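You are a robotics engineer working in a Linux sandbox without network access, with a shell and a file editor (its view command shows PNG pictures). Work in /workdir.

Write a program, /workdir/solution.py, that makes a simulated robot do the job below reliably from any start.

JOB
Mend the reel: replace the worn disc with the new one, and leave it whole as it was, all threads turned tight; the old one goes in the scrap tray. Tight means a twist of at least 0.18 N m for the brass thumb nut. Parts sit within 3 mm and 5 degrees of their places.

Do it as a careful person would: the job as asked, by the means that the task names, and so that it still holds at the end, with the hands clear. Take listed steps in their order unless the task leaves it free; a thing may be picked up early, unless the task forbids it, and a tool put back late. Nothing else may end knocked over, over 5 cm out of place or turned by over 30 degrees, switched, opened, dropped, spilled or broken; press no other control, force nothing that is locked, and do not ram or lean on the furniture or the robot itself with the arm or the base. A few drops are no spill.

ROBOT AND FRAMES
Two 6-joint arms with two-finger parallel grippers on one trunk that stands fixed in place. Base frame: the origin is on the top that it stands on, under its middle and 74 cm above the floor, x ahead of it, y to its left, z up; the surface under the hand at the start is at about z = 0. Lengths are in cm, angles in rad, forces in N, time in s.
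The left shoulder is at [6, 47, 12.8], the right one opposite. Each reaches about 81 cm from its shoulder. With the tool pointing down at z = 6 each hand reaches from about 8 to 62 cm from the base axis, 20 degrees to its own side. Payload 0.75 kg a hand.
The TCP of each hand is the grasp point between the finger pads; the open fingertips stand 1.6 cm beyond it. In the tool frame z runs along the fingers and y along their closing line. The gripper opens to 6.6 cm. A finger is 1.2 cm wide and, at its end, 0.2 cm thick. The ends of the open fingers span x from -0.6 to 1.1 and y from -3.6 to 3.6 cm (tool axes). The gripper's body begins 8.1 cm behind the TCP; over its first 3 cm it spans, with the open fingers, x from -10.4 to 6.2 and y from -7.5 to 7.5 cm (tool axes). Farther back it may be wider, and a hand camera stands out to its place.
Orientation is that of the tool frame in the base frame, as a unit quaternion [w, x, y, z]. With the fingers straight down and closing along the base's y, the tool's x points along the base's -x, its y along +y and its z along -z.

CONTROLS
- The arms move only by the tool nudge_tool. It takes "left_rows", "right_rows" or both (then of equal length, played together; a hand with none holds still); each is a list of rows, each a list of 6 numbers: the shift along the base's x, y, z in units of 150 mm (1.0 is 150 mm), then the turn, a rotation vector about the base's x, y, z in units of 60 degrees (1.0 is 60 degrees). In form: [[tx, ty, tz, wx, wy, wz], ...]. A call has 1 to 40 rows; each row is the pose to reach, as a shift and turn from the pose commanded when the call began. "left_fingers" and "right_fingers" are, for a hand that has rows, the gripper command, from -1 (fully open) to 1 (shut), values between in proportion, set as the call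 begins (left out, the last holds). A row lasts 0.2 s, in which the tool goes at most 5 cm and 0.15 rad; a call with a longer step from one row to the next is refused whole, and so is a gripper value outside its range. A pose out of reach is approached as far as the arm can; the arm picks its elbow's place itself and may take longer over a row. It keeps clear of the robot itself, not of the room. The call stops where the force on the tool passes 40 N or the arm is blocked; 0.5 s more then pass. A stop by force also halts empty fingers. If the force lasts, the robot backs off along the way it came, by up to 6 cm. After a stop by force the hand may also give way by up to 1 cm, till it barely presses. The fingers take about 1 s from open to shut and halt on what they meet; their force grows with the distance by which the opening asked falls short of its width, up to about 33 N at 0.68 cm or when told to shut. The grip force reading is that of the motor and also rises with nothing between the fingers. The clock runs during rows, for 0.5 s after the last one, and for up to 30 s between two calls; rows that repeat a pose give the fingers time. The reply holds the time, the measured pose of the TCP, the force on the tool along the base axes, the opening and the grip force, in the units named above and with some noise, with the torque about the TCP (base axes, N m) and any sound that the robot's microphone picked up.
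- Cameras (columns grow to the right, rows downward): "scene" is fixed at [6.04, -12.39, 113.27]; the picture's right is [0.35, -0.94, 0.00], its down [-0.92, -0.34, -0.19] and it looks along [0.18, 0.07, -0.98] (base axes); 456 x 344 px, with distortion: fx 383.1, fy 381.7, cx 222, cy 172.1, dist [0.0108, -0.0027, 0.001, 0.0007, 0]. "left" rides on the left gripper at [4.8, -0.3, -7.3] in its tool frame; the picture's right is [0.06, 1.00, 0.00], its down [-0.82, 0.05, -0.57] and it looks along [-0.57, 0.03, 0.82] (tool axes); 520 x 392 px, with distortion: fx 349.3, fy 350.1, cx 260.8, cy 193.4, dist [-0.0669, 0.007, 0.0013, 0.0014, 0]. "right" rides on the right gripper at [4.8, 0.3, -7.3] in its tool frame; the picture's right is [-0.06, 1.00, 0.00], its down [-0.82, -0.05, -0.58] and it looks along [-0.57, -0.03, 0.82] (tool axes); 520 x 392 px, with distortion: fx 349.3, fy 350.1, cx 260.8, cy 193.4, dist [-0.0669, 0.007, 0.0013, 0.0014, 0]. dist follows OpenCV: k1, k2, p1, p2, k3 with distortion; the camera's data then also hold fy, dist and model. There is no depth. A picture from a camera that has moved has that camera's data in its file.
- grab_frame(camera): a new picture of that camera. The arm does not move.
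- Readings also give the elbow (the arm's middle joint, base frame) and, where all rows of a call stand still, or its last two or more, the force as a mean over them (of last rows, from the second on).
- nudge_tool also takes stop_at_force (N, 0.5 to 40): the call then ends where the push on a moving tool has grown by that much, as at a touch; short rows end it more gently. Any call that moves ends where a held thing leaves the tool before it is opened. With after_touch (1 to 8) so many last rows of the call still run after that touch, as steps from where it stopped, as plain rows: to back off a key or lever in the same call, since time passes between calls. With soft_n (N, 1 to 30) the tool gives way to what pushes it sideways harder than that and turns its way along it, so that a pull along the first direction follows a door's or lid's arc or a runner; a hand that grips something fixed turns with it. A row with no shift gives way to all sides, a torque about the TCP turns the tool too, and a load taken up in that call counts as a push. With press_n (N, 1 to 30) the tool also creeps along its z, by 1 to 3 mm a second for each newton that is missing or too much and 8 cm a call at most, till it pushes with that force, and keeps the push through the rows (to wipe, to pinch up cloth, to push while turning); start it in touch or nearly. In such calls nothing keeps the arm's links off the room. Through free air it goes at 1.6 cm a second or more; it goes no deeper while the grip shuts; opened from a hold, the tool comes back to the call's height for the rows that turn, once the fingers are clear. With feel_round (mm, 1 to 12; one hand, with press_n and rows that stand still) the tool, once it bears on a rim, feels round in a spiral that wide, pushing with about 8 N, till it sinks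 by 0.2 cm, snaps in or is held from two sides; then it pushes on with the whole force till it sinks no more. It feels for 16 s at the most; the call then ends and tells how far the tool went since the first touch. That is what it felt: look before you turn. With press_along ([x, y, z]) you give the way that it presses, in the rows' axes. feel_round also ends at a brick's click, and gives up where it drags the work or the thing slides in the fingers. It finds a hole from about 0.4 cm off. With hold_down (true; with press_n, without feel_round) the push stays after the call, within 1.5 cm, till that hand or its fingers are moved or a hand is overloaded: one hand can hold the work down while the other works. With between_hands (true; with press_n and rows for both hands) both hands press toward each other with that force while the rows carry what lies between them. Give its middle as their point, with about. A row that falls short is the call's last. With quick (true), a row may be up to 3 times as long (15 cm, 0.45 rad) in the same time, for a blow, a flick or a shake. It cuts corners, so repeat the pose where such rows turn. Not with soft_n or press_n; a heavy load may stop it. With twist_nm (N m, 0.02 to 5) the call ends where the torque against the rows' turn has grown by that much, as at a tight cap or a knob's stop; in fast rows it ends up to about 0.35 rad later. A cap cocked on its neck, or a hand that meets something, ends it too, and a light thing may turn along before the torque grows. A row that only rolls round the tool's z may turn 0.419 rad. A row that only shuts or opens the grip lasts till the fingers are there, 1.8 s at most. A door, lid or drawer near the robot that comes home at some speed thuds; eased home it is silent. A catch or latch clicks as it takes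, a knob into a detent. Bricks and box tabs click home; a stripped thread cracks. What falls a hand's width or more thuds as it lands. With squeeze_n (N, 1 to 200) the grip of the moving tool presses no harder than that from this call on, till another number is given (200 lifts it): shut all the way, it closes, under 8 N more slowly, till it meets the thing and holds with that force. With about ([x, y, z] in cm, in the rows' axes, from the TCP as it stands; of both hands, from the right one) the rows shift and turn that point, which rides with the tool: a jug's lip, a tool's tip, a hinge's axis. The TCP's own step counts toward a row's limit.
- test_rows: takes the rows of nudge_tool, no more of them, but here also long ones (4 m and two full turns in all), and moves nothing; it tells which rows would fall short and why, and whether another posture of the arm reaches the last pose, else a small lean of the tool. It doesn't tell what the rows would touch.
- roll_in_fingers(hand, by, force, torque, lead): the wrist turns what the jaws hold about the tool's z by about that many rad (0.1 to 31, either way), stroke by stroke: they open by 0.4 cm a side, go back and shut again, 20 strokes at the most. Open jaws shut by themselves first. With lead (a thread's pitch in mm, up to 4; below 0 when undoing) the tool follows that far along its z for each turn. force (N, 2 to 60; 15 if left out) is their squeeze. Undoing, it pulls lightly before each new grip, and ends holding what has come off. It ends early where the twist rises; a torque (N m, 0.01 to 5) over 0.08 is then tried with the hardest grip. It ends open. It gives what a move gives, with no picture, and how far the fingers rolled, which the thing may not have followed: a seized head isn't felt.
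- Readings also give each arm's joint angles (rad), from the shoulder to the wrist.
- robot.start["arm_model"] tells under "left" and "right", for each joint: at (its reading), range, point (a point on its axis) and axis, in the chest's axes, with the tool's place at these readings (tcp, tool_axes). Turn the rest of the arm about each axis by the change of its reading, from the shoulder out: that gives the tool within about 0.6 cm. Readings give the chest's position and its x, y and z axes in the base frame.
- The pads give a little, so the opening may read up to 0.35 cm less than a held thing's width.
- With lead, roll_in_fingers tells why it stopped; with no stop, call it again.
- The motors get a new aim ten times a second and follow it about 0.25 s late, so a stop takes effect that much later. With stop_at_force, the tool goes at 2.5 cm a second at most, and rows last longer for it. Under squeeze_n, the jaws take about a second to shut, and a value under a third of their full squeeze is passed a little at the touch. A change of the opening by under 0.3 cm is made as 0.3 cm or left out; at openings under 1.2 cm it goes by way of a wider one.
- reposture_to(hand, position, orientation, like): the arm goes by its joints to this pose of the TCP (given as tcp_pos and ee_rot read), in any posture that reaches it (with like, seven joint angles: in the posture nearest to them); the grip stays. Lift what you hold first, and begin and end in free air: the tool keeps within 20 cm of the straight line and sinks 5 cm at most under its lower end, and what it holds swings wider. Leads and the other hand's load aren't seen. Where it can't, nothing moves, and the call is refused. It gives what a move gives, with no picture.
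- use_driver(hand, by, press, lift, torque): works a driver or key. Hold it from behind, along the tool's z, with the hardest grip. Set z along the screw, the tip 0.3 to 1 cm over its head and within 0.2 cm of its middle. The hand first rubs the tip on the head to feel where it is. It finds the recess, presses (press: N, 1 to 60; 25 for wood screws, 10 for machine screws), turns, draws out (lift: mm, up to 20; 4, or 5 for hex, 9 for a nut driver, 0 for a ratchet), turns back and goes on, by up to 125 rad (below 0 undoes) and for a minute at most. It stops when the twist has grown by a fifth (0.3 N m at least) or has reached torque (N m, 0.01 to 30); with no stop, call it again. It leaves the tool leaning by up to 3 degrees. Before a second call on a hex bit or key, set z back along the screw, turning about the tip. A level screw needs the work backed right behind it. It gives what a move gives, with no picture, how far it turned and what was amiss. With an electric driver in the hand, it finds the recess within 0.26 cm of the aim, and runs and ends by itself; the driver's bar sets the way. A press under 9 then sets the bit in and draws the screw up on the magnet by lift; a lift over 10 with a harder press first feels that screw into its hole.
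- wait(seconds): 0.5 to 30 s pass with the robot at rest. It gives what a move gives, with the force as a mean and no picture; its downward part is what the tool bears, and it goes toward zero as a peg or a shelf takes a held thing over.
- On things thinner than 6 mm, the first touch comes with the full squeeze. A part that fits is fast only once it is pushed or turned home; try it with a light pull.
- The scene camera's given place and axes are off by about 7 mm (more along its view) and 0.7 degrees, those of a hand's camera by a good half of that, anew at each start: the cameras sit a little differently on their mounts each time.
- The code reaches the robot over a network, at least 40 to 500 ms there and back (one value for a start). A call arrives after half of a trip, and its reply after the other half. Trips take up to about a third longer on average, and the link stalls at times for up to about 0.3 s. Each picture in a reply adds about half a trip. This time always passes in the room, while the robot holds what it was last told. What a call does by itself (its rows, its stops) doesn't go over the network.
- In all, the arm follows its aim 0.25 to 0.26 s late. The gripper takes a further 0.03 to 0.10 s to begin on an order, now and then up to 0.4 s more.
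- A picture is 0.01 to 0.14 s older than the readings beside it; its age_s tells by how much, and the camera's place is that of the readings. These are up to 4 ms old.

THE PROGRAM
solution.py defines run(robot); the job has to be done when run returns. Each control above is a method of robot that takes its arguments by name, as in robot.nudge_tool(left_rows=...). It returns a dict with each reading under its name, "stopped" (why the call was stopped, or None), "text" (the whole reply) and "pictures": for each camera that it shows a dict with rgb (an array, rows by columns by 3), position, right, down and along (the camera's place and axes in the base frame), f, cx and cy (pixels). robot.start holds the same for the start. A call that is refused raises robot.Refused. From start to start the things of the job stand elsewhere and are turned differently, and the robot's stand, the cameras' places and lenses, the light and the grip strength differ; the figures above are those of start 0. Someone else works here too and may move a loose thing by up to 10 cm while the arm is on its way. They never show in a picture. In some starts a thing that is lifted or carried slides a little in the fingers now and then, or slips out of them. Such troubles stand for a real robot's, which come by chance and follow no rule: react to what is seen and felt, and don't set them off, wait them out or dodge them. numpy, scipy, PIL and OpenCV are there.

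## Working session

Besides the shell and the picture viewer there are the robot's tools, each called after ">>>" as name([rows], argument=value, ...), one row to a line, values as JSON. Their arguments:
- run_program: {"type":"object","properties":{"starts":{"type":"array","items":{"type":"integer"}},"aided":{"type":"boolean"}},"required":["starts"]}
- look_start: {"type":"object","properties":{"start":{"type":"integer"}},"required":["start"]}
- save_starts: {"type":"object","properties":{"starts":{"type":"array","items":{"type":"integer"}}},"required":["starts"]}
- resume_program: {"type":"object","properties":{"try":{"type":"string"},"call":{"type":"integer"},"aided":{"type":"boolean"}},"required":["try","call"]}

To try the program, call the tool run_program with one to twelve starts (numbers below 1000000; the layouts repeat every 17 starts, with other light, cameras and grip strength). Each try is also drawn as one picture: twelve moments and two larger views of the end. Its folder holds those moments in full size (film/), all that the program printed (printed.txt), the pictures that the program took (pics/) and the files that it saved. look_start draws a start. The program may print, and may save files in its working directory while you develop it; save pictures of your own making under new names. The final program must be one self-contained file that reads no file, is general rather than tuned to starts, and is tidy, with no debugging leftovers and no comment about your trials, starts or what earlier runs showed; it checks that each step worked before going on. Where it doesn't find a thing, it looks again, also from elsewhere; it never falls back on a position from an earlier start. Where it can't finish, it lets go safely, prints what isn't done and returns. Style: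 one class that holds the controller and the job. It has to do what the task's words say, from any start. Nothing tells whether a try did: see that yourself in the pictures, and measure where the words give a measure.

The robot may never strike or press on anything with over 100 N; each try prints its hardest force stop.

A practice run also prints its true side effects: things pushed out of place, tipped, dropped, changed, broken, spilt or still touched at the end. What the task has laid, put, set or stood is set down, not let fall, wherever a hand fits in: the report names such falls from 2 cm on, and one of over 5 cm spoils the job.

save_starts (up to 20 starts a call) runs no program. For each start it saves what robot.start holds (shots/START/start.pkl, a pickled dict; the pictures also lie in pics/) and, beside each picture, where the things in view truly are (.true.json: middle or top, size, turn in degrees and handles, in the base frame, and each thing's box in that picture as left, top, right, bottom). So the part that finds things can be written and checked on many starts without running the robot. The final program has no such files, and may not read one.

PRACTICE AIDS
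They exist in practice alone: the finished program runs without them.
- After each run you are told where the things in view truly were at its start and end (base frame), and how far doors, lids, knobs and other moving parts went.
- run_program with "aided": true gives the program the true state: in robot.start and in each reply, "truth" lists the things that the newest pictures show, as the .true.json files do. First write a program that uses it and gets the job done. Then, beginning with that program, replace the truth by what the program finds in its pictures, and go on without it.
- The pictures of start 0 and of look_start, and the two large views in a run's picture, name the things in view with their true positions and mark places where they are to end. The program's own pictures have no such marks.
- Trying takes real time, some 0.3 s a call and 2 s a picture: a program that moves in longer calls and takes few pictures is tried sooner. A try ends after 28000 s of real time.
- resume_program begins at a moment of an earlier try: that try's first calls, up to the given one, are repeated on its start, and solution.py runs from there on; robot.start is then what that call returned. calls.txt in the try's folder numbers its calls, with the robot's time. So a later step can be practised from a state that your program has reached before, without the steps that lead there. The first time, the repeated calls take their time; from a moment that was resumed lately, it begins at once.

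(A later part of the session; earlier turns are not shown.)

View /workdir/viz/m.png

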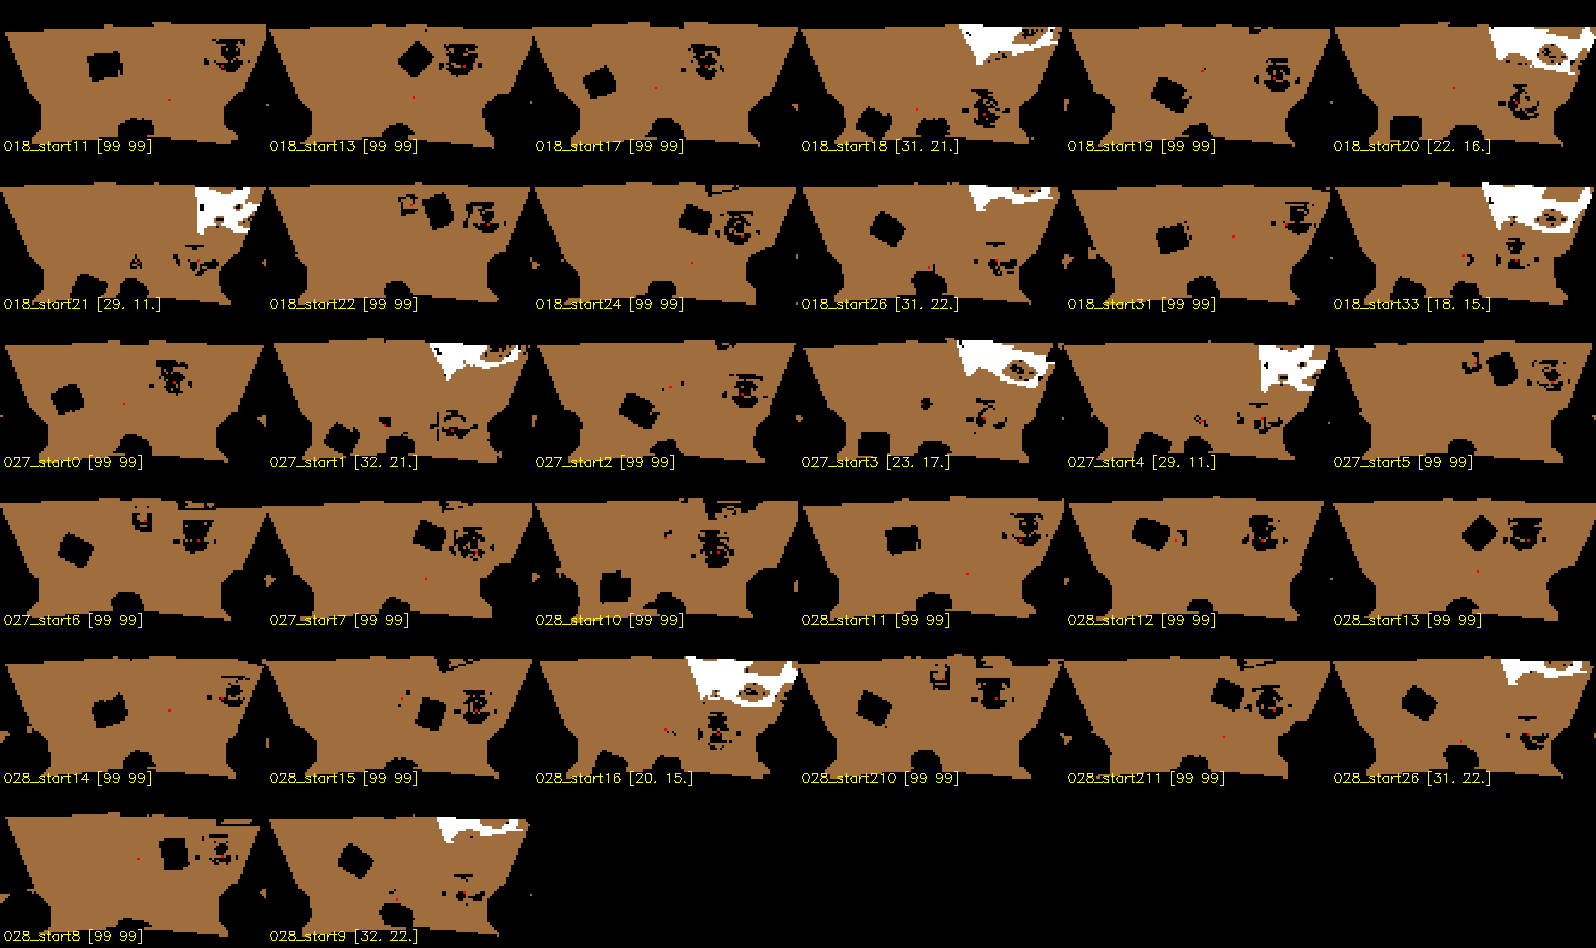

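```bash
cd /workdir && ls dev runs && wc -l dev/core.py && sed -n 1,420p dev/core.py
```

```text
dev:
base.py
calls.py
cases.py
core.py
core_old.py
core_v1.py
core_v2.py
core_v3.py
core_v4.py
core_v5.py
ctx.sh
e1.py
e10.py
e11.py
e12.py
e13.py
e2.py
e3.py
e4.py
e5.py
e6.py
e7.py
e8.py
e9.py
ed.py
err.py
err2.py
fingfit.py
full.py
geo.py
hooks.py
l.sh
mont.py
nutdata.py
off.py
offp.py
reelfit.py
reg.py
slips.py
sol_019.py
sysid.py
t.py
t2.py
tt.py
vis.py

runs:
002_start0
003_start0
003_start1
003_start2
003_start9
004_start0
005_start0
006_start0
007_start0
008_start0
009_start0
010_start0
010_start104
011_start0
011_start1
011_start10
011_start11
011_start12
011_start13
011_start16
011_start3
011_start4
011_start6
011_start7
011_start9
012_start0
012_start7
013_start0
013_start7
014_start0
014_start1
014_start2
014_start3
014_start4
014_start5
015_start2
015_start3
016_start10
016_start11
016_start12
016_start13
016_start14
016_start15
016_start2
016_start3
016_start6
016_start7
016_start8
016_start9
017_start10
017_start11
017_start12
017_start13
017_start14
017_start15
017_start2
017_start3
017_start6
017_start7
017_start8
017_start9
018_start11
018_start13
018_start17
018_start18
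018_start19
018_start20
018_start21
018_start22
018_start24
018_start26
018_start31
018_start33
019_start201
019_start202
019_start203
019_start204
019_start205
019_start206
019_start207
019_start208
019_start209
019_start210
019_start211
019_start212
020_start210
021_start210
022_start210
023_start18
023_start19
023_start21
023_start26
024_start17
024_start19
024_start21
024_start26
025_start13
025_start19
025_start21
025_start22
025_start24
025_start33
026_start0
026_start1
026_start2
026_start3
026_start4
026_start5
026_start6
026_start7
027_start0
027_start1
027_start2
027_start3
027_start4
027_start5
027_start6
027_start7
028_start10
028_start11
028_start12
028_start13
028_start14
028_start15
028_start16
028_start210
028_start211
028_start26
028_start8
028_start9
029_start15
1130 dev/core.py
"""Mends the reel: nut off, spool off, worn disc to the scrap tray, new disc on, spool on, nut tight.

Lengths are in cm. The arms' readings are some millimetres and degrees off, so every part is measured
with the hand camera, by fitting its outline to the picture's edges, just before it is touched.
"""
from types import SimpleNamespace as Data

import cv2
import numpy as np
from numpy.linalg import inv, norm
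from scipy.optimize import least_squares
from scipy.spatial.transform import Rotation

UP = np.array([0., 0., 1.])
DOWN = np.diag([-1., 1., -1.])
OTHER = {'left': 'right', 'right': 'left'}
JOINTS = [0, 1, 3, 4, 5, 6]
PLAY = np.array([.003, .005, .004, .001, .001, .003])    # how far friction lets each joint trail, rad
TIP = 1.6           # the fingertips beyond the TCP
STUD = 8.85         # the spindle's top
CRUISE = 11.        # the height at which things pass over the reel
PITCH = .125        # of the nut's thread
TIGHT = .24         # the twist that counts as tight, N m: what the job asks and a margin
STROKE = 5.2        # how far the wrist turns the nut in one grip, rad
AROUND = np.radians(np.arange(0, 360, 15))
SURVEY = [('right', -30), ('left', 11), ('left', 29), ('right', -9)]
TABLE = np.stack(np.meshgrid(np.arange(-10., 56), np.arange(-55., 56), 0., indexing='ij'), -1)[:, :, 0]

# Shapes are lists of ('round', x, y, radius, z0, z1, edges) and ('box', x0, x1, y0, y1, z0, z1, edges).
# The edges that show well: t far top, n near top, b near bottom, s sides; h marks a hole, which hides nothing.
PLATE = [('round', 0, 0, 5.6, 2.51, 3.27, 'tb')]
BASE = PLATE + [('box', -6.72, 8.26, -7.01, 7.01, 0, 2.29, 'tnbs'), ('box', 5.2, 7.3, -3.7, 3.7, 2.2, 4, ''),
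                ('box', -1.2, 1.2, 7, 9.25, 0, .2, 'tb'), ('box', -1.2, 1.2, -9.25, -7, 0, .2, 'tb'),
                ('round', 0, 8.29, .39, .2, .68, 'tb'), ('round', 0, -8.29, .39, .2, .68, 'tb'),
                ('round', 0, 0, .4, 3.8, STUD, 's')]
SPOOL = [('round', 0, 0, 5.2, 0, .5, ''), ('round', 0, 0, 4.8, .5, 2.5, ''), ('round', 0, 0, 5.2, 2.55, 2.78, 'tb'),
         ('round', 0, 0, 1.36, 3, 4.3, 'bs')]
KNOBS = [('round', 0, y, r, z0, z1, edges) for y in (-3.89, 3.89)
         for r, z0, z1, edges in ((.77, 4.2, 4.75, 'ts'), (.8, 3, 4.2, ''))]
BORE = [('round', 0, 0, 1.36, 4.3, 4.4, 'tnh'), ('round', 0, 0, .5, 4.3, 4.4, 'tnh')]
NUT_FACE = [('round', 0, 0, 1.41, 1.7, 1.8, 'th'), ('round', 0, 0, 1.36, 1.7, 1.8, 'nh'), ('round', 0, 0, .445, 1, 1.79, 'tnh')]
NUT = NUT_FACE[1:] + [('round', 0, 0, 1.47, .72, 1.7, 'tbs'), ('round', 0, 0, .85, 0, .72, 'tnbs'),
                      ('round', 0, 0, .445, .01, .8, 'tnh')]
DISC = [('round', 0, 0, 2.4, 0, .9, 'tnbs'), ('round', 0, 0, .5, 0, .9, 'tnh')]
TRAY = [('box', -4.5, 4.5, -5.5, 5.5, 0, 2.8, 'tnb')]
WALLS = [('box', *x, *y, 0, 2.8, '') for x, y in (((-4.6, -4), (-5.5, 5.5)), ((4, 4.6), (-5.5, 5.5)),
                                                  ((-4.5, 4.5), (-5.6, -5)), ((-4.5, 4.5), (5, 5.6)))]
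BLOCK = [('round', 0, 0, 4, 0, 1.9, '')]
# Points of a finger, from the middle of its pad's line.
FINGER = np.array([(.3 + x * (.5 + .3 * back), y * (.15 + .45 * back), TIP - back)
                   for back in (0, 1, 2, 3, 4.5) for x in (-1, 0, 1) for y in (0, .5, 1)])


def frame(rotation=None, position=(0, 0, 0)):
    pose = np.eye(4)
    pose[:3, 3] = position
    if rotation is not None:
        pose[:3, :3] = rotation
    return pose


def turn(vector):
    return Rotation.from_rotvec(vector).as_matrix()


def twist(x):
    return frame(turn(x[3:]), x[:3])


def gap(goal, pose):
    """The shift and the turn that lead from pose to goal."""
    return np.r_[goal[:3, 3] - pose[:3, 3], Rotation.from_matrix(goal[:3, :3] @ pose[:3, :3].T).as_rotvec()]


def apply(pose, points):
    return np.asarray(points) @ pose[:3, :3].T + pose[:3, 3]


def upright(position, yaw=0.):
    return frame(turn(UP * yaw), position)


def shifted(pose, shift):
    return frame(None, shift) @ pose


def yaw_of(pose):
    return np.arctan2(-pose[0, 1], pose[1, 1])


def righting(axis):
    """The smallest turn that sets axis upright."""
    normal = np.cross(axis, UP)
    return turn(normal * np.arctan2(norm(normal), axis[2]) / max(norm(normal), 1e-12))


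def raised(shape, height):
    return [solid[:-3] + (solid[-3] + height, solid[-2] + height, solid[-1]) for solid in shape]


def waist_height(part, tilt):
    """How far a part's waist is above its lowest point when it is tipped that far."""
    return max((part.waist - z) * np.cos(tilt) + solid[3] * np.sin(tilt) for solid in part.core for z in solid[4:6])


def tipped(part, tilt):
    """The part's own frame when it is tipped toward x, with its waist above the origin."""
    rotation = turn([0, tilt, 0])
    return frame(rotation, waist_height(part, tilt) * UP - part.waist * rotation[:, 2])


def ring(radius, z):
    angles = np.arange(24) * np.pi / 12
    return np.c_[radius * np.cos(angles), radius * np.sin(angles), z + 0 * angles]


def half_turn(angle):
    """The smallest angle that differs from the given one by half turns."""
    return (angle + np.pi / 2) % np.pi - np.pi / 2


class ReelMender:
    def __init__(self, robot):
        self.robot = robot
        self.now = dict(robot.start)
        self.arms = {hand: Data(model=robot.start['arm_model'][hand], lean=np.eye(3), doubt=.06, mount=None,
                                part=None, held=None, askew=False, parked=False) for hand in OTHER}
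        for hand, arm in self.arms.items():
            arm.aim = turn(UP * yaw_of(self.pose(hand))) @ DOWN
            arm.shoulder = np.add(self.now['chest position'], arm.model['point'][1])

        # core: the round solids, which look alike at any turn; rests: the heights at which it may be found;
        # falls: the tilts at which it may lie after a fall; waist: the height of what the fingers take;
        # grip: the TCP from its foot; seat: its foot on the reel; mouth: where its hole begins.
        def thing(name, shape, core, radius, top, rests, turns=0, falls=(), waist=0, **more):
            return Data(name=name, shape=shape, core=core, radius=radius, top=top, rests=rests, falls=falls, waist=waist,
                        turns=np.radians(np.arange(0, turns + 1, 5)), pose=None, tilt=0, lost=False, misses=0, blanks=[], **more)
        disc = dict(falls=(.3, .6, .85, 1.1, 1.3, 1.55), waist=.45, width=4.8, gape=6.6, squeeze=20, grip=(.3, 0, 1.8), seat=3.8, mouth=0)
        self.worn = thing('worn disc', DISC, DISC, 2.4, .9, (0, 3), **disc)
        self.new = thing('new disc', DISC, DISC, 2.4, .9, (0, 2.2), **disc)
        self.spool = thing('spool', SPOOL + KNOBS + BORE, SPOOL + BORE, 5.2, 5, (0, 3.6), 175, (.15, .3, .45, .65),
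                           waist=3.9, width=2.75, gape=3.7, squeeze=200, grip=(.3, 0, 4.85), seat=3.6, mouth=1.1)
        self.nut = thing('nut', NUT, NUT, 1.5, 1.8, (0, 3, 7), 0, (.855, np.pi / 2, np.pi),
                         waist=1.26, width=3, gape=4.2, squeeze=200, grip=(0, 0, 2), seat=8, mouth=0)
        self.tray = thing('scrap tray', TRAY, None, 7, 2.8, (0,), 175)
        self.reel = thing('reel', BASE, PLATE + raised(SPOOL, 3.6) + raised(NUT, 8), 10.5, 9.8, (0,), 355)
        self.block = thing('block', BLOCK, None, 6, 2.2, (0,))
        self.parts = [self.worn, self.new, self.spool, self.nut]
        self.taken = []
        self.tight = False
        self.wood = {}
        self.free = self.leaflet = self.spool_yaw = None

    # ---- moving ----

    def call(self, control, **arguments):
        reply = getattr(self.robot, control)(**arguments)
        self.now.update(reply)
        return reply

    def lean(self, hand):
        """The turn from the read pose to the true one; it goes round with the first joint."""
        heading = turn(UP * self.now[hand + '_joint angles'][0])
        return heading @ self.arms[hand].lean @ heading.T

    def pose(self, hand):
        w, x, y, z = self.now[hand + '_ee_rot']
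        return frame(self.lean(hand) @ Rotation.from_quat([x, y, z, w]).as_matrix(), self.now[hand + '_tcp_pos'])

    def lead(self, hand, move):
        """The way that a command has to go beyond move, as friction makes each turning joint trail."""
        model, chain, columns = self.arms[hand].model, frame(None, self.now['chest position']), []
        for j in JOINTS:
            axis, point = np.array(model['axis'][j]), np.array(model['point'][j])
            way = chain[:3, :3] @ axis
            columns.append(np.r_[np.cross(way, self.now[hand + '_tcp_pos'] - apply(chain, point)), way])
            rotation = turn(axis * (self.now[hand + '_joint angles'][j] - model['at'][j]))
            chain = chain @ frame(rotation, point - rotation @ point)
        jacobian = np.array(columns).T
        return jacobian @ (PLAY * np.clip(np.linalg.lstsq(jacobian, move, rcond=1e-3)[0] / .002, -1, 1))

    def nudge(self, hand, move, lead=None, stride=3., swing=.13, rest=0, **options):
        """Shifts and turns the commanded pose by move; it goes further by lead first and takes that back."""
        count = int(max(1, np.ceil(norm(move[:3]) / stride), np.ceil(norm(move[3:]) / swing)))
        path = [move * k / count for k in range(1, count + 1)]
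        if lead is not None:
            path = [row + lead for row in path + [move] * 3] + [move]
        rows = np.array(path + [move] * rest) / np.repeat([15, np.radians(60)], 3)
        reply = self.call('nudge_tool', **{hand + '_rows': rows.tolist()}, **options)
        arm = self.arms[hand]
        arm.aim = self.lean(hand).T @ self.pose(hand)[:3, :3] if reply['stopped'] else turn(move[3:]) @ arm.aim
        part = arm.part
        if part:
            part.pose = self.pose(hand) @ arm.held
            if 'left the tool' in (reply['stopped'] or '') or self.now[hand + '_width'] < part.width - 1:
                part.lost, arm.part = True, None
                raise RuntimeError(f'the {part.name} slipped out of the fingers')
        return reply

    def miss(self, hand, goal):
        move = gap(goal, self.pose(hand))
        return np.r_[move[:3], self.lean(hand).T @ move[3:]]

    def go(self, hand, goal, within=.4, tries=4):
        """A straight move that is corrected until the readings agree with goal, or something bears the tool."""
        for _ in range(tries):
            move = self.miss(hand, goal)
            if max(norm(move[:3]), norm(move[3:]) * 6) < within:
                return
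            stopped = self.nudge(hand, move, self.lead(hand, move), 2 if self.arms[hand].part else 3)['stopped']
            if stopped:
                raise RuntimeError(f'the {hand} hand was stopped: {stopped}')
            if -1 < move[2] < 0 and self.now[hand + '_wrist_force'][2] > 15:
                self.nudge(hand, move * [0, 0, -1, 0, 0, 0])
                break
        if norm(self.miss(hand, goal)[:3]) > within + 1.5:
            raise RuntimeError(f'the {hand} hand did not get to {goal[:3, 3].round()}')

    def reaches(self, hand, position, spare=0.):
        return norm(position + 20 * UP - self.arms[hand].shoulder, axis=-1) < 60 - spare

    def rise(self, hand, height):
        """Goes straight up, and toward the shoulder as far as the reach asks for it."""
        goal = self.pose(hand)
        if goal[2, 3] < height - .5:
            goal[2, 3] = height
            while not self.reaches(hand, goal[:3, 3]):
                goal[:2, 3] += (self.arms[hand].shoulder - goal[:3, 3])[:2] * .01
            self.go(hand, goal, 1)

    def travel(self, hand, goal, within=.4):
        """Takes the tool to goal over all that stands on the table and round the mast."""
        arm = self.arms[hand]
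        if not self.arms[OTHER[hand]].parked and (hand == 'left' or goal[1, 3] > -20):
            self.stand_by(OTHER[hand])
        arm.parked = False
        here, there = self.pose(hand)[:3, 3], goal[:3, 3]
        way = (there - here)[:2]
        if norm(way) > 7:
            height = CRUISE + (arm.part.grip[2] if arm.part else TIP)
            self.rise(hand, height)
            over = shifted(goal, UP * max(0, height - there[2]))
            share = -here[:2] @ way / (way @ way)
            nearest = here[:2] + share * way
            if .1 < share < .9 and norm(nearest) < 14:
                self.go(hand, frame(goal[:3, :3], [*nearest * 16 / norm(nearest), over[2, 3]]), 2)
            self.go(hand, over, 1)
        self.go(hand, goal, within)

    def stand_by(self, hand):
        self.rise(hand, 15)
        self.go(hand, self.tool_at([20, np.sign(self.arms[hand].shoulder[1]) * 33, 32]), 2)
        self.arms[hand].parked = True

    def slide(self, hand, goal, pace=.25, slack=0., force=6.):
        """Goes straight up or down to goal in short steps; returns the way that is left if it is held up."""
        sense, left, loads = np.sign(self.miss(hand, goal)[2]), [], []
        way, steps = np.r_[sense * UP, 0, 0, 0], 4 if sense < 0 else 8
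        while True:
            move = self.miss(hand, goal)
            left.append(move[2] * sense)
            loads.append(-sense * self.now[hand + '_wrist_force'][2])
            if left[-1] < .1:
                return 0.
            recent = left[1:][-steps:]
            behind = pace * (len(recent) - 1) - np.ptp(recent or 0)
            if len(left) > 2 and (behind > (steps - 1.8) * pace or loads[-1] > np.median(loads[1:-1]) + force):
                self.nudge(hand, self.lead(hand, -way) - max(behind, .1) * way)
                return left[-1]
            move[:2] *= .7 * max(0, 1 - slack / (norm(move[:2]) + 1e-9))
            move[2], move[3:] = sense * pace, (.15 if slack else .4) * move[3:]
            if self.nudge(hand, move + 1.5 * self.lead(hand, way) * (len(left) == 1))['stopped']:
                return left[-1]

    def roll(self, hand, angle, swing=.3, **options):
        """Turns the last joint alone; a positive angle is clockwise from above."""
        return self.nudge(hand, np.r_[0, 0, 0, self.arms[hand].aim[:, 2] * angle], swing=swing, **options)

    def fingers(self, hand, width, **options):
        self.nudge(hand, np.zeros(6), rest=4, **{hand + '_fingers': float(np.clip(1 - width / 3.3, -1, 1))}, **options)
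        return self.now[hand + '_width']

    @staticmethod
    def tool_at(position, yaw=0.):
        return frame(turn(UP * yaw) @ DOWN, position)

    # ---- seeing ----

    def look(self, hand):
        return self.view_of(self.call('grab_frame', camera=hand)['pictures'][hand], hand)

    def view_of(self, picture, hand):
        rgb = np.asarray(picture['rgb'], np.float32)
        view = Data(lens=picture, rgb=rgb, tone=cv2.GaussianBlur(np.log(rgb + 25), (0, 0), .8), hand=hand,
                    tool=self.pose(hand), width=self.now[hand + '_width'])
        mount = self.arms[hand].mount
        if mount is None:
            axes = Rotation.from_matrix(np.array([picture[k] for k in ('right', 'down', 'along')]).T).as_matrix()
            mount = inv(view.tool) @ frame(axes, picture['position'])
        view.mount, view.camera = mount, view.tool @ mount
        view.covered = self.finger_mask(view)
        smooth = cv2.GaussianBlur(view.tone, (0, 0), 1.2)
        dx, dy = (cv2.Sobel(smooth, cv2.CV_32F, *order) / 4 for order in ((1, 0), (0, 1)))
        xx, xy, yy = (3 * (a * b).sum(-1) - 8 * a.mean(-1) * b.mean(-1) for a, b in ((dx, dx), (dx, dy), (dy, dy)))
        view.grain = np.float32(np.dstack([xx - yy, 2 * xy]) * (~view.covered / (xx + yy + .03 ** 2))[..., None])
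        return view

    @staticmethod
    def project(view, points):
        """Pixels of points that are given in the camera's axes."""
        lens, depth = view.lens, np.maximum(points[..., 2], .1)
        x, y = np.clip(points[..., 0] / depth, -1.5, 1.5), np.clip(points[..., 1] / depth, -1.5, 1.5)
        k1, k2, p1, p2, k3 = lens['dist']
        r2 = x * x + y * y
        radial = 1 + r2 * (k1 + r2 * (k2 + r2 * k3))
        return np.stack([lens['f'] * (x * radial + 2 * p1 * x * y + p2 * (r2 + 2 * x * x)) + lens['cx'],
                         lens['fy'] * (y * radial + p1 * (r2 + 2 * y * y) + 2 * p2 * x * y) + lens['cy']], -1)

    @staticmethod
    def finger_corners(width, side):
        y = width / 2
        return np.array([(1.39, y + 1.51, -1.4), (.8, y + .16, TIP), (.8, y, TIP), (-.2, y, TIP),
                         (-2.38, y + .61, -4.4)]) * [1, side, 1]

    def finger_mask(self, view):
        mask = np.zeros(view.rgb.shape[:2], np.uint8)
        for side in (-1, 1):
            p = self.project(view, apply(inv(view.mount), self.finger_corners(view.width, side)))
            outer, inner = p[1] + (p[0] - p[1]) * (1.7 if view.width < 3.8 else 6), p[3] + (p[4] - p[3]) * 2
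            polygon = np.vstack([outer + [side * 600, -40], outer, p[1:4], inner, inner + [side * 900, 0]])
            cv2.fillPoly(mask, [polygon.round().astype(np.int32)], 1)
        return cv2.dilate(mask, np.ones((9, 9), np.uint8)) > 0

    def normals(self, view, pose, points, tangents):
        pixels = self.project(view, apply(pose, points))
        along = self.project(view, apply(pose, points + .01 * tangents)) - pixels
        return pixels, along[:, ::-1] * [-1, 1] / (norm(along, axis=1)[:, None] + 1e-12)

    @staticmethod
    def edges(view, pixels, normals, reach):
        """Offsets and strengths of the colour edges within reach of each pixel, along its normal."""
        offsets = np.arange(-reach - 1, reach + 1.01, .5)
        lines = pixels[:, None] + offsets[:, None] * normals[:, None]
        profile = sum(cv2.remap(view.tone, (lines + aside * normals[:, None, ::-1] * [-1, 1]).astype(np.float32), None,
                                cv2.INTER_CUBIC, borderMode=cv2.BORDER_REPLICATE) for aside in (-1.2, 0, 1.2)) / 3
        change = profile[:, 2:] - profile[:, :-2]
        slope = np.sqrt(change.mean(-1) ** 2 + 9 * change.var(-1))
        a, b, c = slope[:, :-2], slope[:, 1:-1], slope[:, 2:]
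        peak = (b > a) & (b >= c) & (b > .012)
        return offsets[2:-2] + .25 * (a - c) / np.minimum(a - 2 * b + c, -1e-9) * peak, b * peak

    def calibrate(self, hand):
        """Finds how the camera sits on the gripper from the fingers' edges at two openings."""
        views = []
        for width in (3, 6.6):
            self.fingers(hand, width)
            views.append(self.look(hand))
        x = np.zeros(6)
        for reach in (35, 20, 10, 5, 3, 2):
            found = []
            for view in views:
                lines = [(corners[a], corners[b], np.linspace(*span)[:, None])
                         for corners in (self.finger_corners(view.width, side) for side in (-1, 1))
                         for a, b, span in ((1, 0, (.12, 1, 14)), (2, 3, (.2, .8, 6)), (3, 4, (.05, .9, 24)))]
                points = np.vstack([a + (b - a) * s for a, b, s in lines])
                tangents = np.vstack([(b - a) + 0 * s for a, b, s in lines])
                pixels, normals = self.normals(view, inv(twist(x) @ views[0].mount), points, tangents)
                offsets, strength = self.edges(view, pixels, normals, reach)
                hits = pixels + normals * np.take_along_axis(offsets, strength.argmax(1)[:, None], 1)
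                found.append((points, hits, normals * (strength.max(1) > .06)[:, None]))
            points, hits, normals = map(np.vstack, zip(*found))

            def misses(x):
                pixels = self.project(view, apply(inv(twist(x) @ views[0].mount), points))
                return np.r_[((pixels - hits) * normals).sum(1), x / [.6, .6, .6, .01, .01, .01]]
            result = least_squares(misses, x, loss='cauchy', f_scale=reach / 4)
            x = result.x
        share = np.mean((abs(result.fun[:-6]) < .7) & normals.any(1))
        if share > .6:
            self.arms[hand].mount = twist(x) @ views[0].mount
        return share > .6

    @staticmethod
    def solid_edges(solid, eye, spacing):
        """Pieces (points, tangents) of the edges that one solid shows to the eye."""
        wanted = solid[-1]
        if solid[0] == 'round':
            x, y, radius, z0, z1 = solid[1:6]
            end_on = not z0 < eye[2] < z1
            if eye[2] < z0:
                z0, z1 = z1, z0
            facing = np.arctan2(eye[1] - y, eye[0] - x)
            half = np.arccos(min(1, radius / max(np.hypot(eye[0] - x, eye[1] - y), 1e-6)))
            count = int(np.clip(2 * np.pi * radius / spacing, 20, 90))
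            angles = (np.arange(count) + .5) * 2 * np.pi / count - np.pi
            near = abs(angles) < half
            for edge, part, z in (('t', ~near & end_on, z1), ('n', near, z1), ('b', near, z0)):
                if edge in wanted:
                    cos, sin = np.cos(angles[part] + facing), np.sin(angles[part] + facing)
                    yield np.c_[x + radius * cos, y + radius * sin, z + 0 * cos], np.c_[-sin, cos, 0 * cos]
            if 's' in wanted and half > .6:
                heights = np.linspace(z0, z1, max(2, int(1.5 * abs(z1 - z0) / spacing)) + 2)[1:-1, None] * UP
                for angle in (facing - half, facing + half):
                    yield heights + [x + radius * np.cos(angle), y + radius * np.sin(angle), 0], UP + 0 * heights
            return
        ends = np.reshape(solid[1:7], (3, 2))
        seen = np.c_[eye < ends[:, 0], eye > ends[:, 1]]
        for axis, (a, b) in enumerate(((1, 2), (0, 2), (0, 1))):
            for i, j in ((0, 0), (0, 1), (1, 0), (1, 1)):
                edge = 's' if axis == 2 else 'b' if j == 0 else 'n' if seen[a, i] else 't'
                if edge in wanted and (seen[a, i] != seen[b, j] or (edge == 'n' and seen[b, j])):
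                    along = np.linspace(*ends[axis], max(2, int(np.ptp(ends[axis]) / spacing)) + 2)[1:-1]
                    points = np.zeros((len(along), 3))
                    points[:, axis], points[:, a], points[:, b] = along, ends[a, i], ends[b, j]
                    yield points, np.eye(3)[axis] + 0 * points

    @staticmethod
    def hides(solid, eye, points, margin=.08):
        rays = np.where(abs(eye - points) < 1e-6, 1e-6, eye - points)
        if solid[0] == 'round':
```

```bash
cd /workdir && sed -n 420,780p dev/core.py
```

```text
        if solid[0] == 'round':
            x, y, radius, z0, z1 = solid[1:6]
            enter, leave = np.sort((np.array([[z0 + .05], [z1 - .05]]) - points[:, 2]) / rays[:, 2], 0).clip(0, 1)
            off, flat = points[:, :2] - [x, y], rays[:, :2]
            nearest = np.clip(-(off * flat).sum(1) / (flat ** 2).sum(1), enter, leave)
            return (leave > enter) & (norm(off + nearest[:, None] * flat, axis=1) < radius + margin)
        ends = np.reshape(solid[1:7], (3, 2)) + np.outer([margin, margin, -.05], [-1, 1])
        crossings = np.sort((ends - points[..., None]) / rays[..., None], -1).clip(0, 1)
        return crossings[..., 0].max(1) < crossings[..., 1].min(1)

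    def outline(self, shape, eye, spacing=.4):
        if isinstance(shape, Data):
            points, tangents = self.outline(shape.solids, apply(inv(shape.lie), eye), spacing)
            return apply(shape.lie, points), tangents @ shape.lie[:3, :3].T
        pieces = [(points, tangents, np.full(len(points), k)) for k, solid in enumerate(shape)
                  for points, tangents in self.solid_edges(solid, eye, spacing)]
        points, tangents, owner = map(np.concatenate, zip(*pieces))
        seen = np.ones(len(points), bool)
        for k, solid in enumerate(shape):
            if 'h' not in solid[-1]:
                seen &= (owner == k) | ~self.hides(solid, eye, points)
        return points[seen], tangents[seen]

    @staticmethod
    def in_sight(view, pixels):
        rows, columns = view.covered.shape
        u, v = pixels[..., 0].round().astype(int), pixels[..., 1].round().astype(int)
        return (u > 2) & (u < columns - 3) & (v > 2) & (v < rows - 3) & \
            ~view.covered[v.clip(0, rows - 1), u.clip(0, columns - 1)]

    def search(self, view, shape, pose, span, pitch=.2, turns=(0,)):
        """Slides the shape about pose, in its own x and y; returns the poses where the picture's edges follow it best."""
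        steps = np.arange(-round(span / pitch), round(span / pitch) + 1) * pitch
        grid = np.stack(np.meshgrid(steps, steps, [0.]), -1).reshape(-1, 3)
        origins, scores = np.float32(apply(inv(view.camera) @ pose, grid)), []
        for angle in turns:
            seen_from = inv(view.camera) @ pose @ upright((0, 0, 0), angle)
            points, tangents = self.outline(shape, inv(seen_from)[:3, 3], .7)
            nx, ny = self.normals(view, seen_from, points, tangents)[1].T
            pixels = self.project(view, origins[:, None] + np.float32(points @ seen_from[:3, :3].T))
            found = cv2.remap(view.grain, np.float32(pixels), None, cv2.INTER_LINEAR)
            scores.append(found.reshape(len(grid), -1) @ np.float32([nx * nx - ny * ny, 2 * nx * ny]).T.ravel() / len(nx))
        best, choice, hits = np.max(scores, 0), np.argmax(scores, 0), []
        while len(hits) < 3 and np.isfinite(best.max()):
            cell = best.argmax()
            hits.append(Data(shape=shape, pose=pose @ upright(grid[cell], turns[choice[cell]]), score=best[cell]))
            best[norm(grid - grid[cell], axis=1) < 2] = -np.inf
        return hits

    def fit(self, view, shape, pose, doubt):
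        """Refines pose on the picture's edges; doubt is how far its six values may be off."""
        start, x, stiffness = inv(view.camera) @ pose, np.zeros(6), 1 / np.square(doubt)
        for reach in (8, 6, 4, 2.5, 2):
            points, tangents = self.outline(shape, inv(start @ twist(x))[:3, 3], .3)
            pixels, normals = self.normals(view, start @ twist(x), points, tangents)
            seen = self.in_sight(view, pixels)
            if seen.sum() < 15:
                return Data(pose=pose, tilt=0, match=0., seen=0.)
            points, pixels, normals = points[seen], pixels[seen], normals[seen]
            offsets, strength = self.edges(view, pixels, normals, reach)
            choice = (np.minimum(strength, .15) ** .7 * np.exp(-1.4 * (offsets / reach) ** 2)).argmax(1)[:, None]
            hits = pixels + normals * np.take_along_axis(offsets, choice, 1)
            trust = np.minimum(np.take_along_axis(strength, choice, 1)[:, 0] / .05, 1)

            def misses(x):
                return ((self.project(view, apply(start @ twist(x), points)) - hits) * normals).sum(1)
            for _ in range(4):
                miss = misses(x)
                slopes = np.array([misses(x + dx) - miss for dx in np.eye(6) * 1e-4]) * 1e4
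                weighted = slopes * trust / (1 + (4 * miss / reach) ** 2) * (2 / reach) ** 2
                x = x - np.linalg.solve(weighted @ slopes.T + np.diag(stiffness), weighted @ miss + stiffness * x)
        return Data(pose=pose @ twist(x), tilt=0, match=np.mean((abs(miss) < 1.4) * trust ** 2), seen=seen.mean())

    def level(self, view, pose):
        """Takes the lean of a thing that stands upright as the hand's own; returns the thing's pose without it."""
        arm, rotation = self.arms[view.hand], righting(pose[:3, 2])
        heading = turn(UP * self.now[view.hand + '_joint angles'][0])
        arm.lean, arm.doubt = heading.T @ rotation @ heading @ arm.lean, .012
        about_tool = frame(rotation, view.tool[:3, 3] - rotation @ view.tool[:3, 3])
        view.tool, view.camera = about_tool @ view.tool, about_tool @ view.camera
        return about_tool @ pose

    def tones(self, view, points, blur=1.):
        """The picture's colours at points of the room, and which of these points are in sight."""
        pixels = self.project(view, apply(inv(view.camera), points)).astype(np.float32)
        tones = cv2.remap(cv2.GaussianBlur(view.tone, (0, 0), blur), np.array(pixels, ndmin=3), None, cv2.INTER_LINEAR)
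        return tones.reshape(points.shape), self.in_sight(view, pixels)

    @staticmethod
    def is_red(tones):
        return tones @ [1, -2, 1] > .25

    # ---- finding ----

    def survey(self, hand, y, x=17, lean=.55):
        """A picture from high above, looking about straight down."""
        self.travel(hand, frame(turn([0, lean, 0]) @ DOWN, [x, y, 32]), 1)
        self.arms[hand].parked = abs(y) > 25
        if self.arms[hand].mount is None:
            self.calibrate(hand)
        return self.look(hand)

    def map_table(self, views):
        """Notes the table's colour, where the leaflet is, and the places that show bare table in every picture."""
        seen, other, paper = np.zeros((3,) + TABLE.shape[:2], bool)
        for view in views:
            tones, shown = self.tones(view, TABLE, 3)
            self.wood[view.hand] = np.median(tones[shown], 0)
            tint = tones - self.wood[view.hand]
            seen |= shown
            other |= shown & ((abs(tint @ [1, 0, -1]) > .2) | (abs(tint @ [1, -2, 1]) > .14) | (abs(tint.mean(-1) + .1) > .6))
            paper |= shown & (tint @ [1, 0, -1] < -.2) & (tint[..., 2] > .1) & (TABLE[..., 0] > 18)
        self.free = seen & ~other
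        count, labels, stats, _ = cv2.connectedComponentsWithStats(np.uint8(paper))
        self.leaflet = TABLE[paper & (stats[labels, 4] > 110)]

    def fallen(self, view, part, places, span, pitch):
        """Fits of a part that lies tipped over near any of the places; their poses stand upright below its waist."""
        hits = [hit for tilt in {*part.falls, part.tilt} - {0} for place in places
                for hit in self.search(view, Data(solids=part.core, lie=tipped(part, tilt)), place, span, pitch,
                                       AROUND if tilt < 2.8 else (0,))]
        give = self.arms[view.hand].doubt if part is self.nut else .15
        for hit in sorted(hits, key=lambda hit: -hit.score)[:6 + 2 * len(places)]:
            found = hit
            for _ in range(2):
                found = self.fit(view, hit.shape, found.pose, [1, 1, 1, give, give, .15])
            x, y, z = (found.pose @ hit.shape.lie)[:3, 2]
            waist, found.tilt = apply(found.pose @ hit.shape.lie, part.waist * UP), np.arctan2(np.hypot(x, y), z)
            found.pose = upright(waist - waist_height(part, found.tilt) * UP, np.arctan2(y, x))
            if found.tilt > .12 and found.seen > .6:
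                yield found

    def spot(self, view, thing):
        """Searches a whole picture for a thing; returns how well it matches, and its pose."""
        if thing is self.tray:
            tones, shown = self.tones(view, TABLE + 1.5 * UP)
            count, labels, stats, _ = cv2.connectedComponentsWithStats(np.uint8(shown & self.is_red(tones)))
            blobs = [(stats[k, 4] / 100, upright(TABLE[labels == k].mean(0))) for k in range(1, count) if 25 < stats[k, 4] < 150]
            return max(blobs, key=lambda blob: blob[0], default=(0, None))

        def tiles(heights):
            poses = [upright((x, y, z)) for x in range(0, 60, 12) for y in range(-60, 61, 12) for z in heights]
            return [pose for pose in poses
                    if (abs(self.project(view, (inv(view.camera) @ pose)[:3, 3]) - [260, 196]) < [330, 270]).all()]

        def credible(found):
            """Any straight edge fits a disc that is seen edge on; a place that was twice looked at in vain is left out."""
            eye = apply(inv(found.pose @ tipped(thing, found.tilt)), view.camera[:3, 3])
            blanks = sum(norm((found.pose - blank)[:2, 3]) < 2.5 for blank in thing.blanks)
            return found.match > (.85 if found.tilt and thing is not self.nut else .75) and found.seen > .6 and blanks < 2 and \
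                (thing.core is not DISC or abs(eye[2]) > .2 * norm(eye)) and self.looks_like(view, thing, found)
        hits = [hit for tile in tiles(thing.rests) for hit in self.search(view, thing.core, tile, 6, .25)]
        for hit in sorted(hits, key=lambda hit: -hit.score)[:12]:
            found = self.fit(view, thing.core, hit.pose, [1, 1, 1, .03, .03, .01])
            if hit.score > .3 and credible(found):
                return hit.score, upright(found.pose[:3, 3])
        if thing.lost:
            places = tiles(thing.rests if thing is self.nut else (0,))
            for found in filter(credible, self.fallen(view, thing, places, 6, .3 if thing is self.nut else .35)):
                return found.match, found.pose
        return 0, None

    def looks_like(self, view, thing, found):
        """Tells the parts from the leaflet's drawings, the nut from wood and the spool's hub, and the discs apart."""
        def tints(points):
            tones, shown = self.tones(view, points)
            return tones[shown], tones[shown] - self.wood[view.hand]
        if not thing.falls:
            return True
        around = tints(apply(found.pose, ring(thing.radius + .7, 0)))[1]
        if np.sum(around @ [1, 0, -1] < -.2) > .6 * len(around):
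            return False
        pose = found.pose @ tipped(thing, found.tilt)
        face, tint = tints(apply(pose, ring(.3 + .47 * thing.radius, thing.waist)))
        yellow = tint @ [0, 1, -1]
        if thing is self.nut:
            eye, middle = apply(inv(self.spool.pose), [view.camera[:3, 3], apply(pose, thing.waist * UP)])
            if any(self.hides(solid, eye, middle[None], .8)[0] for solid in SPOOL + KNOBS):
                return False
        due = yellow < -.03 if thing is self.worn else (yellow > .05) & (yellow < .25) if thing is self.new else \
            (yellow > .2) | (face[:, 1] > 5.5)
        return thing is self.spool or np.sum(due) > .5 * len(face)

    def find(self, thing, views=()):
        """Finds a thing in the given pictures, else in new ones from more and more places."""
        score, pose = max((self.spot(view, thing) for view in views), key=lambda hit: hit[0], default=(0, None))
        last = 0 if thing.pose is None else thing.pose[1, 3]
        for out, x, lean in ((0, 17, .55), (6, 19, .35), (-5, 12, .55)):
            for hand, y in sorted(SURVEY, key=lambda place: abs(place[1] - last)):
                if not score:
                    score, pose = self.spot(self.survey(hand, y + out * np.sign(y), x, lean), thing)
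        if not score:
            raise LookupError(f'the {thing.name} is nowhere to be seen')
        thing.pose = pose

    def measure(self, view, thing, span):
        """Corrects a thing's pose, and the hand's lean, by a close picture; tells whether the thing was there."""
        def merit(found):
            """A tilt lets an outline fit more easily; but the upright nut's also fits a nut that lies on its face."""
            needed = .68 if thing is self.reel or (found.tilt and thing is not self.nut) else .6
            if found.match < needed or found.seen < .3 or not self.looks_like(view, thing, found):
                return 0
            return found.match + (.1 if found.tilt > 2.8 else -.05 if thing is self.nut else -.2) * (found.tilt > 0)
        riders = self.stack() if thing is self.reel else []
        whole = thing.shape + [solid for part in riders for solid in raised(part.core, part.seat)]
        lean = self.arms[view.hand].doubt * (2 if thing is self.reel else .3 if thing is self.tray else 1)
        pose, near, doubt, fits = thing.pose, span, [1, 1, 1, lean, lean], []
        if thing.core and len(thing.turns) > 1:
            pose, near = self.fit(view, thing.core, self.search(view, thing.core, pose, span)[0].pose, doubt + [.001]).pose, .2
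        for turns in np.array_split(thing.turns, min(2, len(thing.turns))):
            yaw = .15 if len(turns) > 1 or thing is self.reel else .001
            fits += [self.fit(view, whole, hit.pose, doubt + [yaw]) for hit in self.search(view, whole, pose, near, .2, turns)]
        if thing is self.nut or max(map(merit, fits)) < .8:
            height = thing.pose[2, 3]
            fits += self.fallen(view, thing, [thing.pose, shifted(thing.pose, -height * UP)][:1 + (.5 < abs(height) < 3)], span, .2)
        found = max(fits, key=merit)
        if not merit(found):
            return False
        pose = found.pose if thing is self.tray or found.tilt else self.level(view, found.pose)
        for part in riders:
            part.pose = shifted(part.pose, (pose - thing.pose)[:3, 3])
        thing.pose, thing.tilt, thing.lost = upright(pose[:3, 3], yaw_of(pose)), found.tilt, False
        return True

    def way_out(self, thing):
        """Where the mast, a shoulder or the leaflet leaves an upright hand no room at a part: the way from them."""
        place = thing.pose[:3, 3]
        near = list(self.leaflet[norm((self.leaflet - place)[:, :2], axis=1) < 6.5])
        near += [arm.shoulder for arm in self.arms.values() if norm((arm.shoulder - place)[:2]) < 19]
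        if abs(place[:2]).max() < 10:
            near.append(np.zeros(3))
        cramped = near and thing.falls and not self.on_reel(thing)
        return (place - np.mean(near, 0)) * [1, 1, 0] if cramped else np.zeros(3)

    def within_wrist(self, hand, place, yaw):
        """The smallest of the yaws, half turns apart, that the wrist can take at a place."""
        x, y, _ = place - self.arms[hand].shoulder
        heading, yaw = np.arctan2(y, x), half_turn(yaw)
        return yaw + np.pi * np.sign(heading) * (abs(heading - yaw) > 2.8)

    def stance(self, hand, thing):
        """The lean and the yaw with which the hand gets at a thing."""
        way = self.way_out(thing)
        if not way.any():
            return np.eye(3), 0.
        return turn(.5 * np.cross(UP, way) / norm(way)), self.within_wrist(hand, thing.pose[:3, 3], np.arctan2(way[1], way[0]))

    def sight(self, hand, thing):
        """Measures a thing from two heights."""
        self.fingers(hand, 6.6)
        back = np.clip(thing.radius - 3.5, 0, 1.5)
        for offset, span in (((-3 - back, 0, 10), 4.4), ((-back, 0, 6 if thing is self.tray else 4), 1.4)):
            lean, yaw = self.stance(hand, thing)
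            top = thing.pose[:3, 3] + (thing.top + thing.radius * np.sin(thing.tilt)) * UP
            goal = frame(lean @ turn(UP * yaw), top) @ frame(DOWN, offset)
            self.travel(hand, shifted(goal, self.hindrance(goal, 6.6, thing, 1) * UP))
            view = self.look(hand)
            if not self.measure(view, thing, span):
                thing.lost = bool(thing.falls)
                thing.blanks += [thing.pose] * (span > 2)
                self.find(thing, [view])
                raise RuntimeError(f'the {thing.name} was not where it had been')
        thing.blanks.clear()
        return view

    def in_hand(self, hand):
        """Measures how the held part sits in the fingers; returns the picture with that part covered."""
        arm, view = self.arms[hand], self.look(hand)
        part, is_spool = arm.part, arm.part is self.spool
        shape = NUT_FACE if part is self.nut else part.shape
        whole = Data(**{**vars(view), 'covered': view.covered & is_spool})
        hits = [self.search(view, shape, view.tool @ shifted(arm.held, UP * slid), .8, .1, np.arange(-2, 3) * .1 * is_spool)[0]
                for slid in (0, .3, .6, -.3)]
        found = max((self.fit(whole, shape, hit.pose, [.5, .5, .5, .1, .1, .1 if is_spool else .001]) for hit in hits),
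                    key=lambda found: found.match)
        if found.match < .5:
            raise RuntimeError(f'the {part.name} does not sit well in the fingers')
        part.pose, arm.held = found.pose, inv(view.tool) @ found.pose
        rims = np.vstack([ring(part.radius + .15, z) for z in (0, min(part.top, 3))])
        hull = cv2.convexHull(self.project(view, apply(inv(view.mount) @ arm.held, rims)).astype(np.int32))
        view.covered = cv2.fillConvexPoly(np.uint8(view.covered), hull, 1) > 0
        view.grain[view.covered] = 0
        return view

    def others(self, part):
        """The things whose places are known, but for the part."""
        return [thing for thing in (self.reel, self.tray, self.block, *self.parts) if thing is not part and not thing.lost]

    def hindrance(self, tool, width, part, margin=.15):
        """How much higher the tool has to be for its fingers to keep that far from all things but the part."""
        points = apply(tool, np.vstack([(FINGER + [0, width / 2, 0]) * [1, side, 1] for side in (-1, 1)])) - margin * UP
        rises = [0.]
        for thing in self.others(part):
            local = apply(inv(thing.pose), points)
            for solid in WALLS if thing is self.tray else thing.shape:
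                rises.extend(solid[-2] - local[self.hides(solid, 1e4 * UP, local, margin), 2])
        return max(rises)

    def room(self, part, shifts=(0,)):
        """How far each place on the table is from all but the part; the least of that over the shifts along x."""
        room = cv2.distanceTransform(np.uint8(self.free), cv2.DIST_L2, 5) - 1.5
        things = [(thing.pose[:3, 3], thing.radius) for thing in self.others(part)]
        for position, radius in things + [(np.zeros(3), 11)] + self.taken:
            room = np.minimum(room, norm((TABLE - position)[..., :2], axis=-1) - radius)
        return np.min([np.roll(room, -shift, 0) for shift in shifts], 0)

    def free_place(self, part, hands, askew):
        """A place on the bare table, within reach of the hands and near the reel, with room for part and hand."""
        room, spare = self.room(part), 3 if askew else 0
        leaning = self.room(part, (-10, -5, 0, 6, 12)) if askew else room
        score = np.minimum(leaning - max(part.radius, 3.5), 4) - .06 * norm(TABLE - self.reel.pose[:3, 3], axis=-1)
        score[room < part.radius] = -np.inf
        for hand in hands:
            too_near = norm(TABLE - self.arms[hand].shoulder, axis=-1) < 25 + 2 * spare
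            score[too_near | ~self.reaches(hand, TABLE + 15 * UP, 1 + spare)] = -np.inf
        if not np.isfinite(score.max()):
            raise LookupError(f'there is no room to put the {part.name} down')
        return TABLE[np.unravel_index(score.argmax(), score.shape)]

    # ---- handling ----

    def grip(self, hand, part, squeeze=None):
        if abs(self.fingers(hand, 0, squeeze_n=squeeze or part.squeeze) - part.width + .1) > .4:
            part.lost = True
            raise RuntimeError(f'the fingers missed the {part.name}')
        arm, tool = self.arms[hand], self.pose(hand)
        arm.part, arm.held, arm.askew = part, inv(tool) @ part.pose, part.tilt > 0 or tool[2, 2] > -np.cos(.3)

    def release(self, hand, lift=0.):
        """Opens the fingers a little, and draws them straight up by lift."""
        arm, start = self.arms[hand], self.pose(hand)
        part, arm.part = arm.part, None
        part.pose = upright(part.pose[:3, 3], yaw_of(part.pose))
        self.fingers(hand, part.width + 1.1)
        if lift:
            self.slide(hand, shifted(start, lift * UP), .6, force=20)

    def holding_at(self, hand, position, yaw=0.):
        """The tool's pose, turned by yaw, that holds its part at position, upright or as nearly so as the table lets it."""
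        arm, tool = self.arms[hand], self.tool_at((0, 0, 0), yaw)
        part, held = arm.part, arm.held @ tipped(arm.part, arm.part.tilt)
        axis = (tool @ held)[:3, 2]
        if arm.askew:
            angle = np.arctan2(axis[0], axis[2])
            lean = np.clip(-angle, -.8, .6) * (abs(angle) < 2.85)
            tool = frame(turn([0, lean, 0])) @ tool
            return shifted(tool, position + waist_height(part, abs(angle + lean)) * UP - apply(tool @ held, part.waist * UP))
        if part is not self.nut:
            tool = frame(righting(axis)) @ tool
        return shifted(tool, position - (tool @ held)[:3, 3])

    def grasp_of(self, hand, part):
        """The tool's pose for taking a part across its round, with the fingers clear of what stands near it."""
        place, (lean, best_yaw) = part.pose[:3, 3], self.stance(hand, part)
        room = self.room(part, (6, 12)).flat[norm(TABLE - place, axis=-1).argmin()]
        if part.tilt > 2.8 and not best_yaw and room > 2 and self.reaches(hand, place + 15 * UP, 3):
            return frame(turn([0, .6, 0]) @ DOWN, place + (.7, 0, 1.45))
        waist = waist_height(part, part.tilt)
        grip = np.r_[part.grip[:2], max(part.grip[2] - waist, .7) + .2 * bool(best_yaw)]
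        if 0 < part.tilt < 2.8:
            choices = [(yaw_of(part.pose), downhill, downhill) for downhill in (0, .4, .7)[part.misses % 3:]]
```

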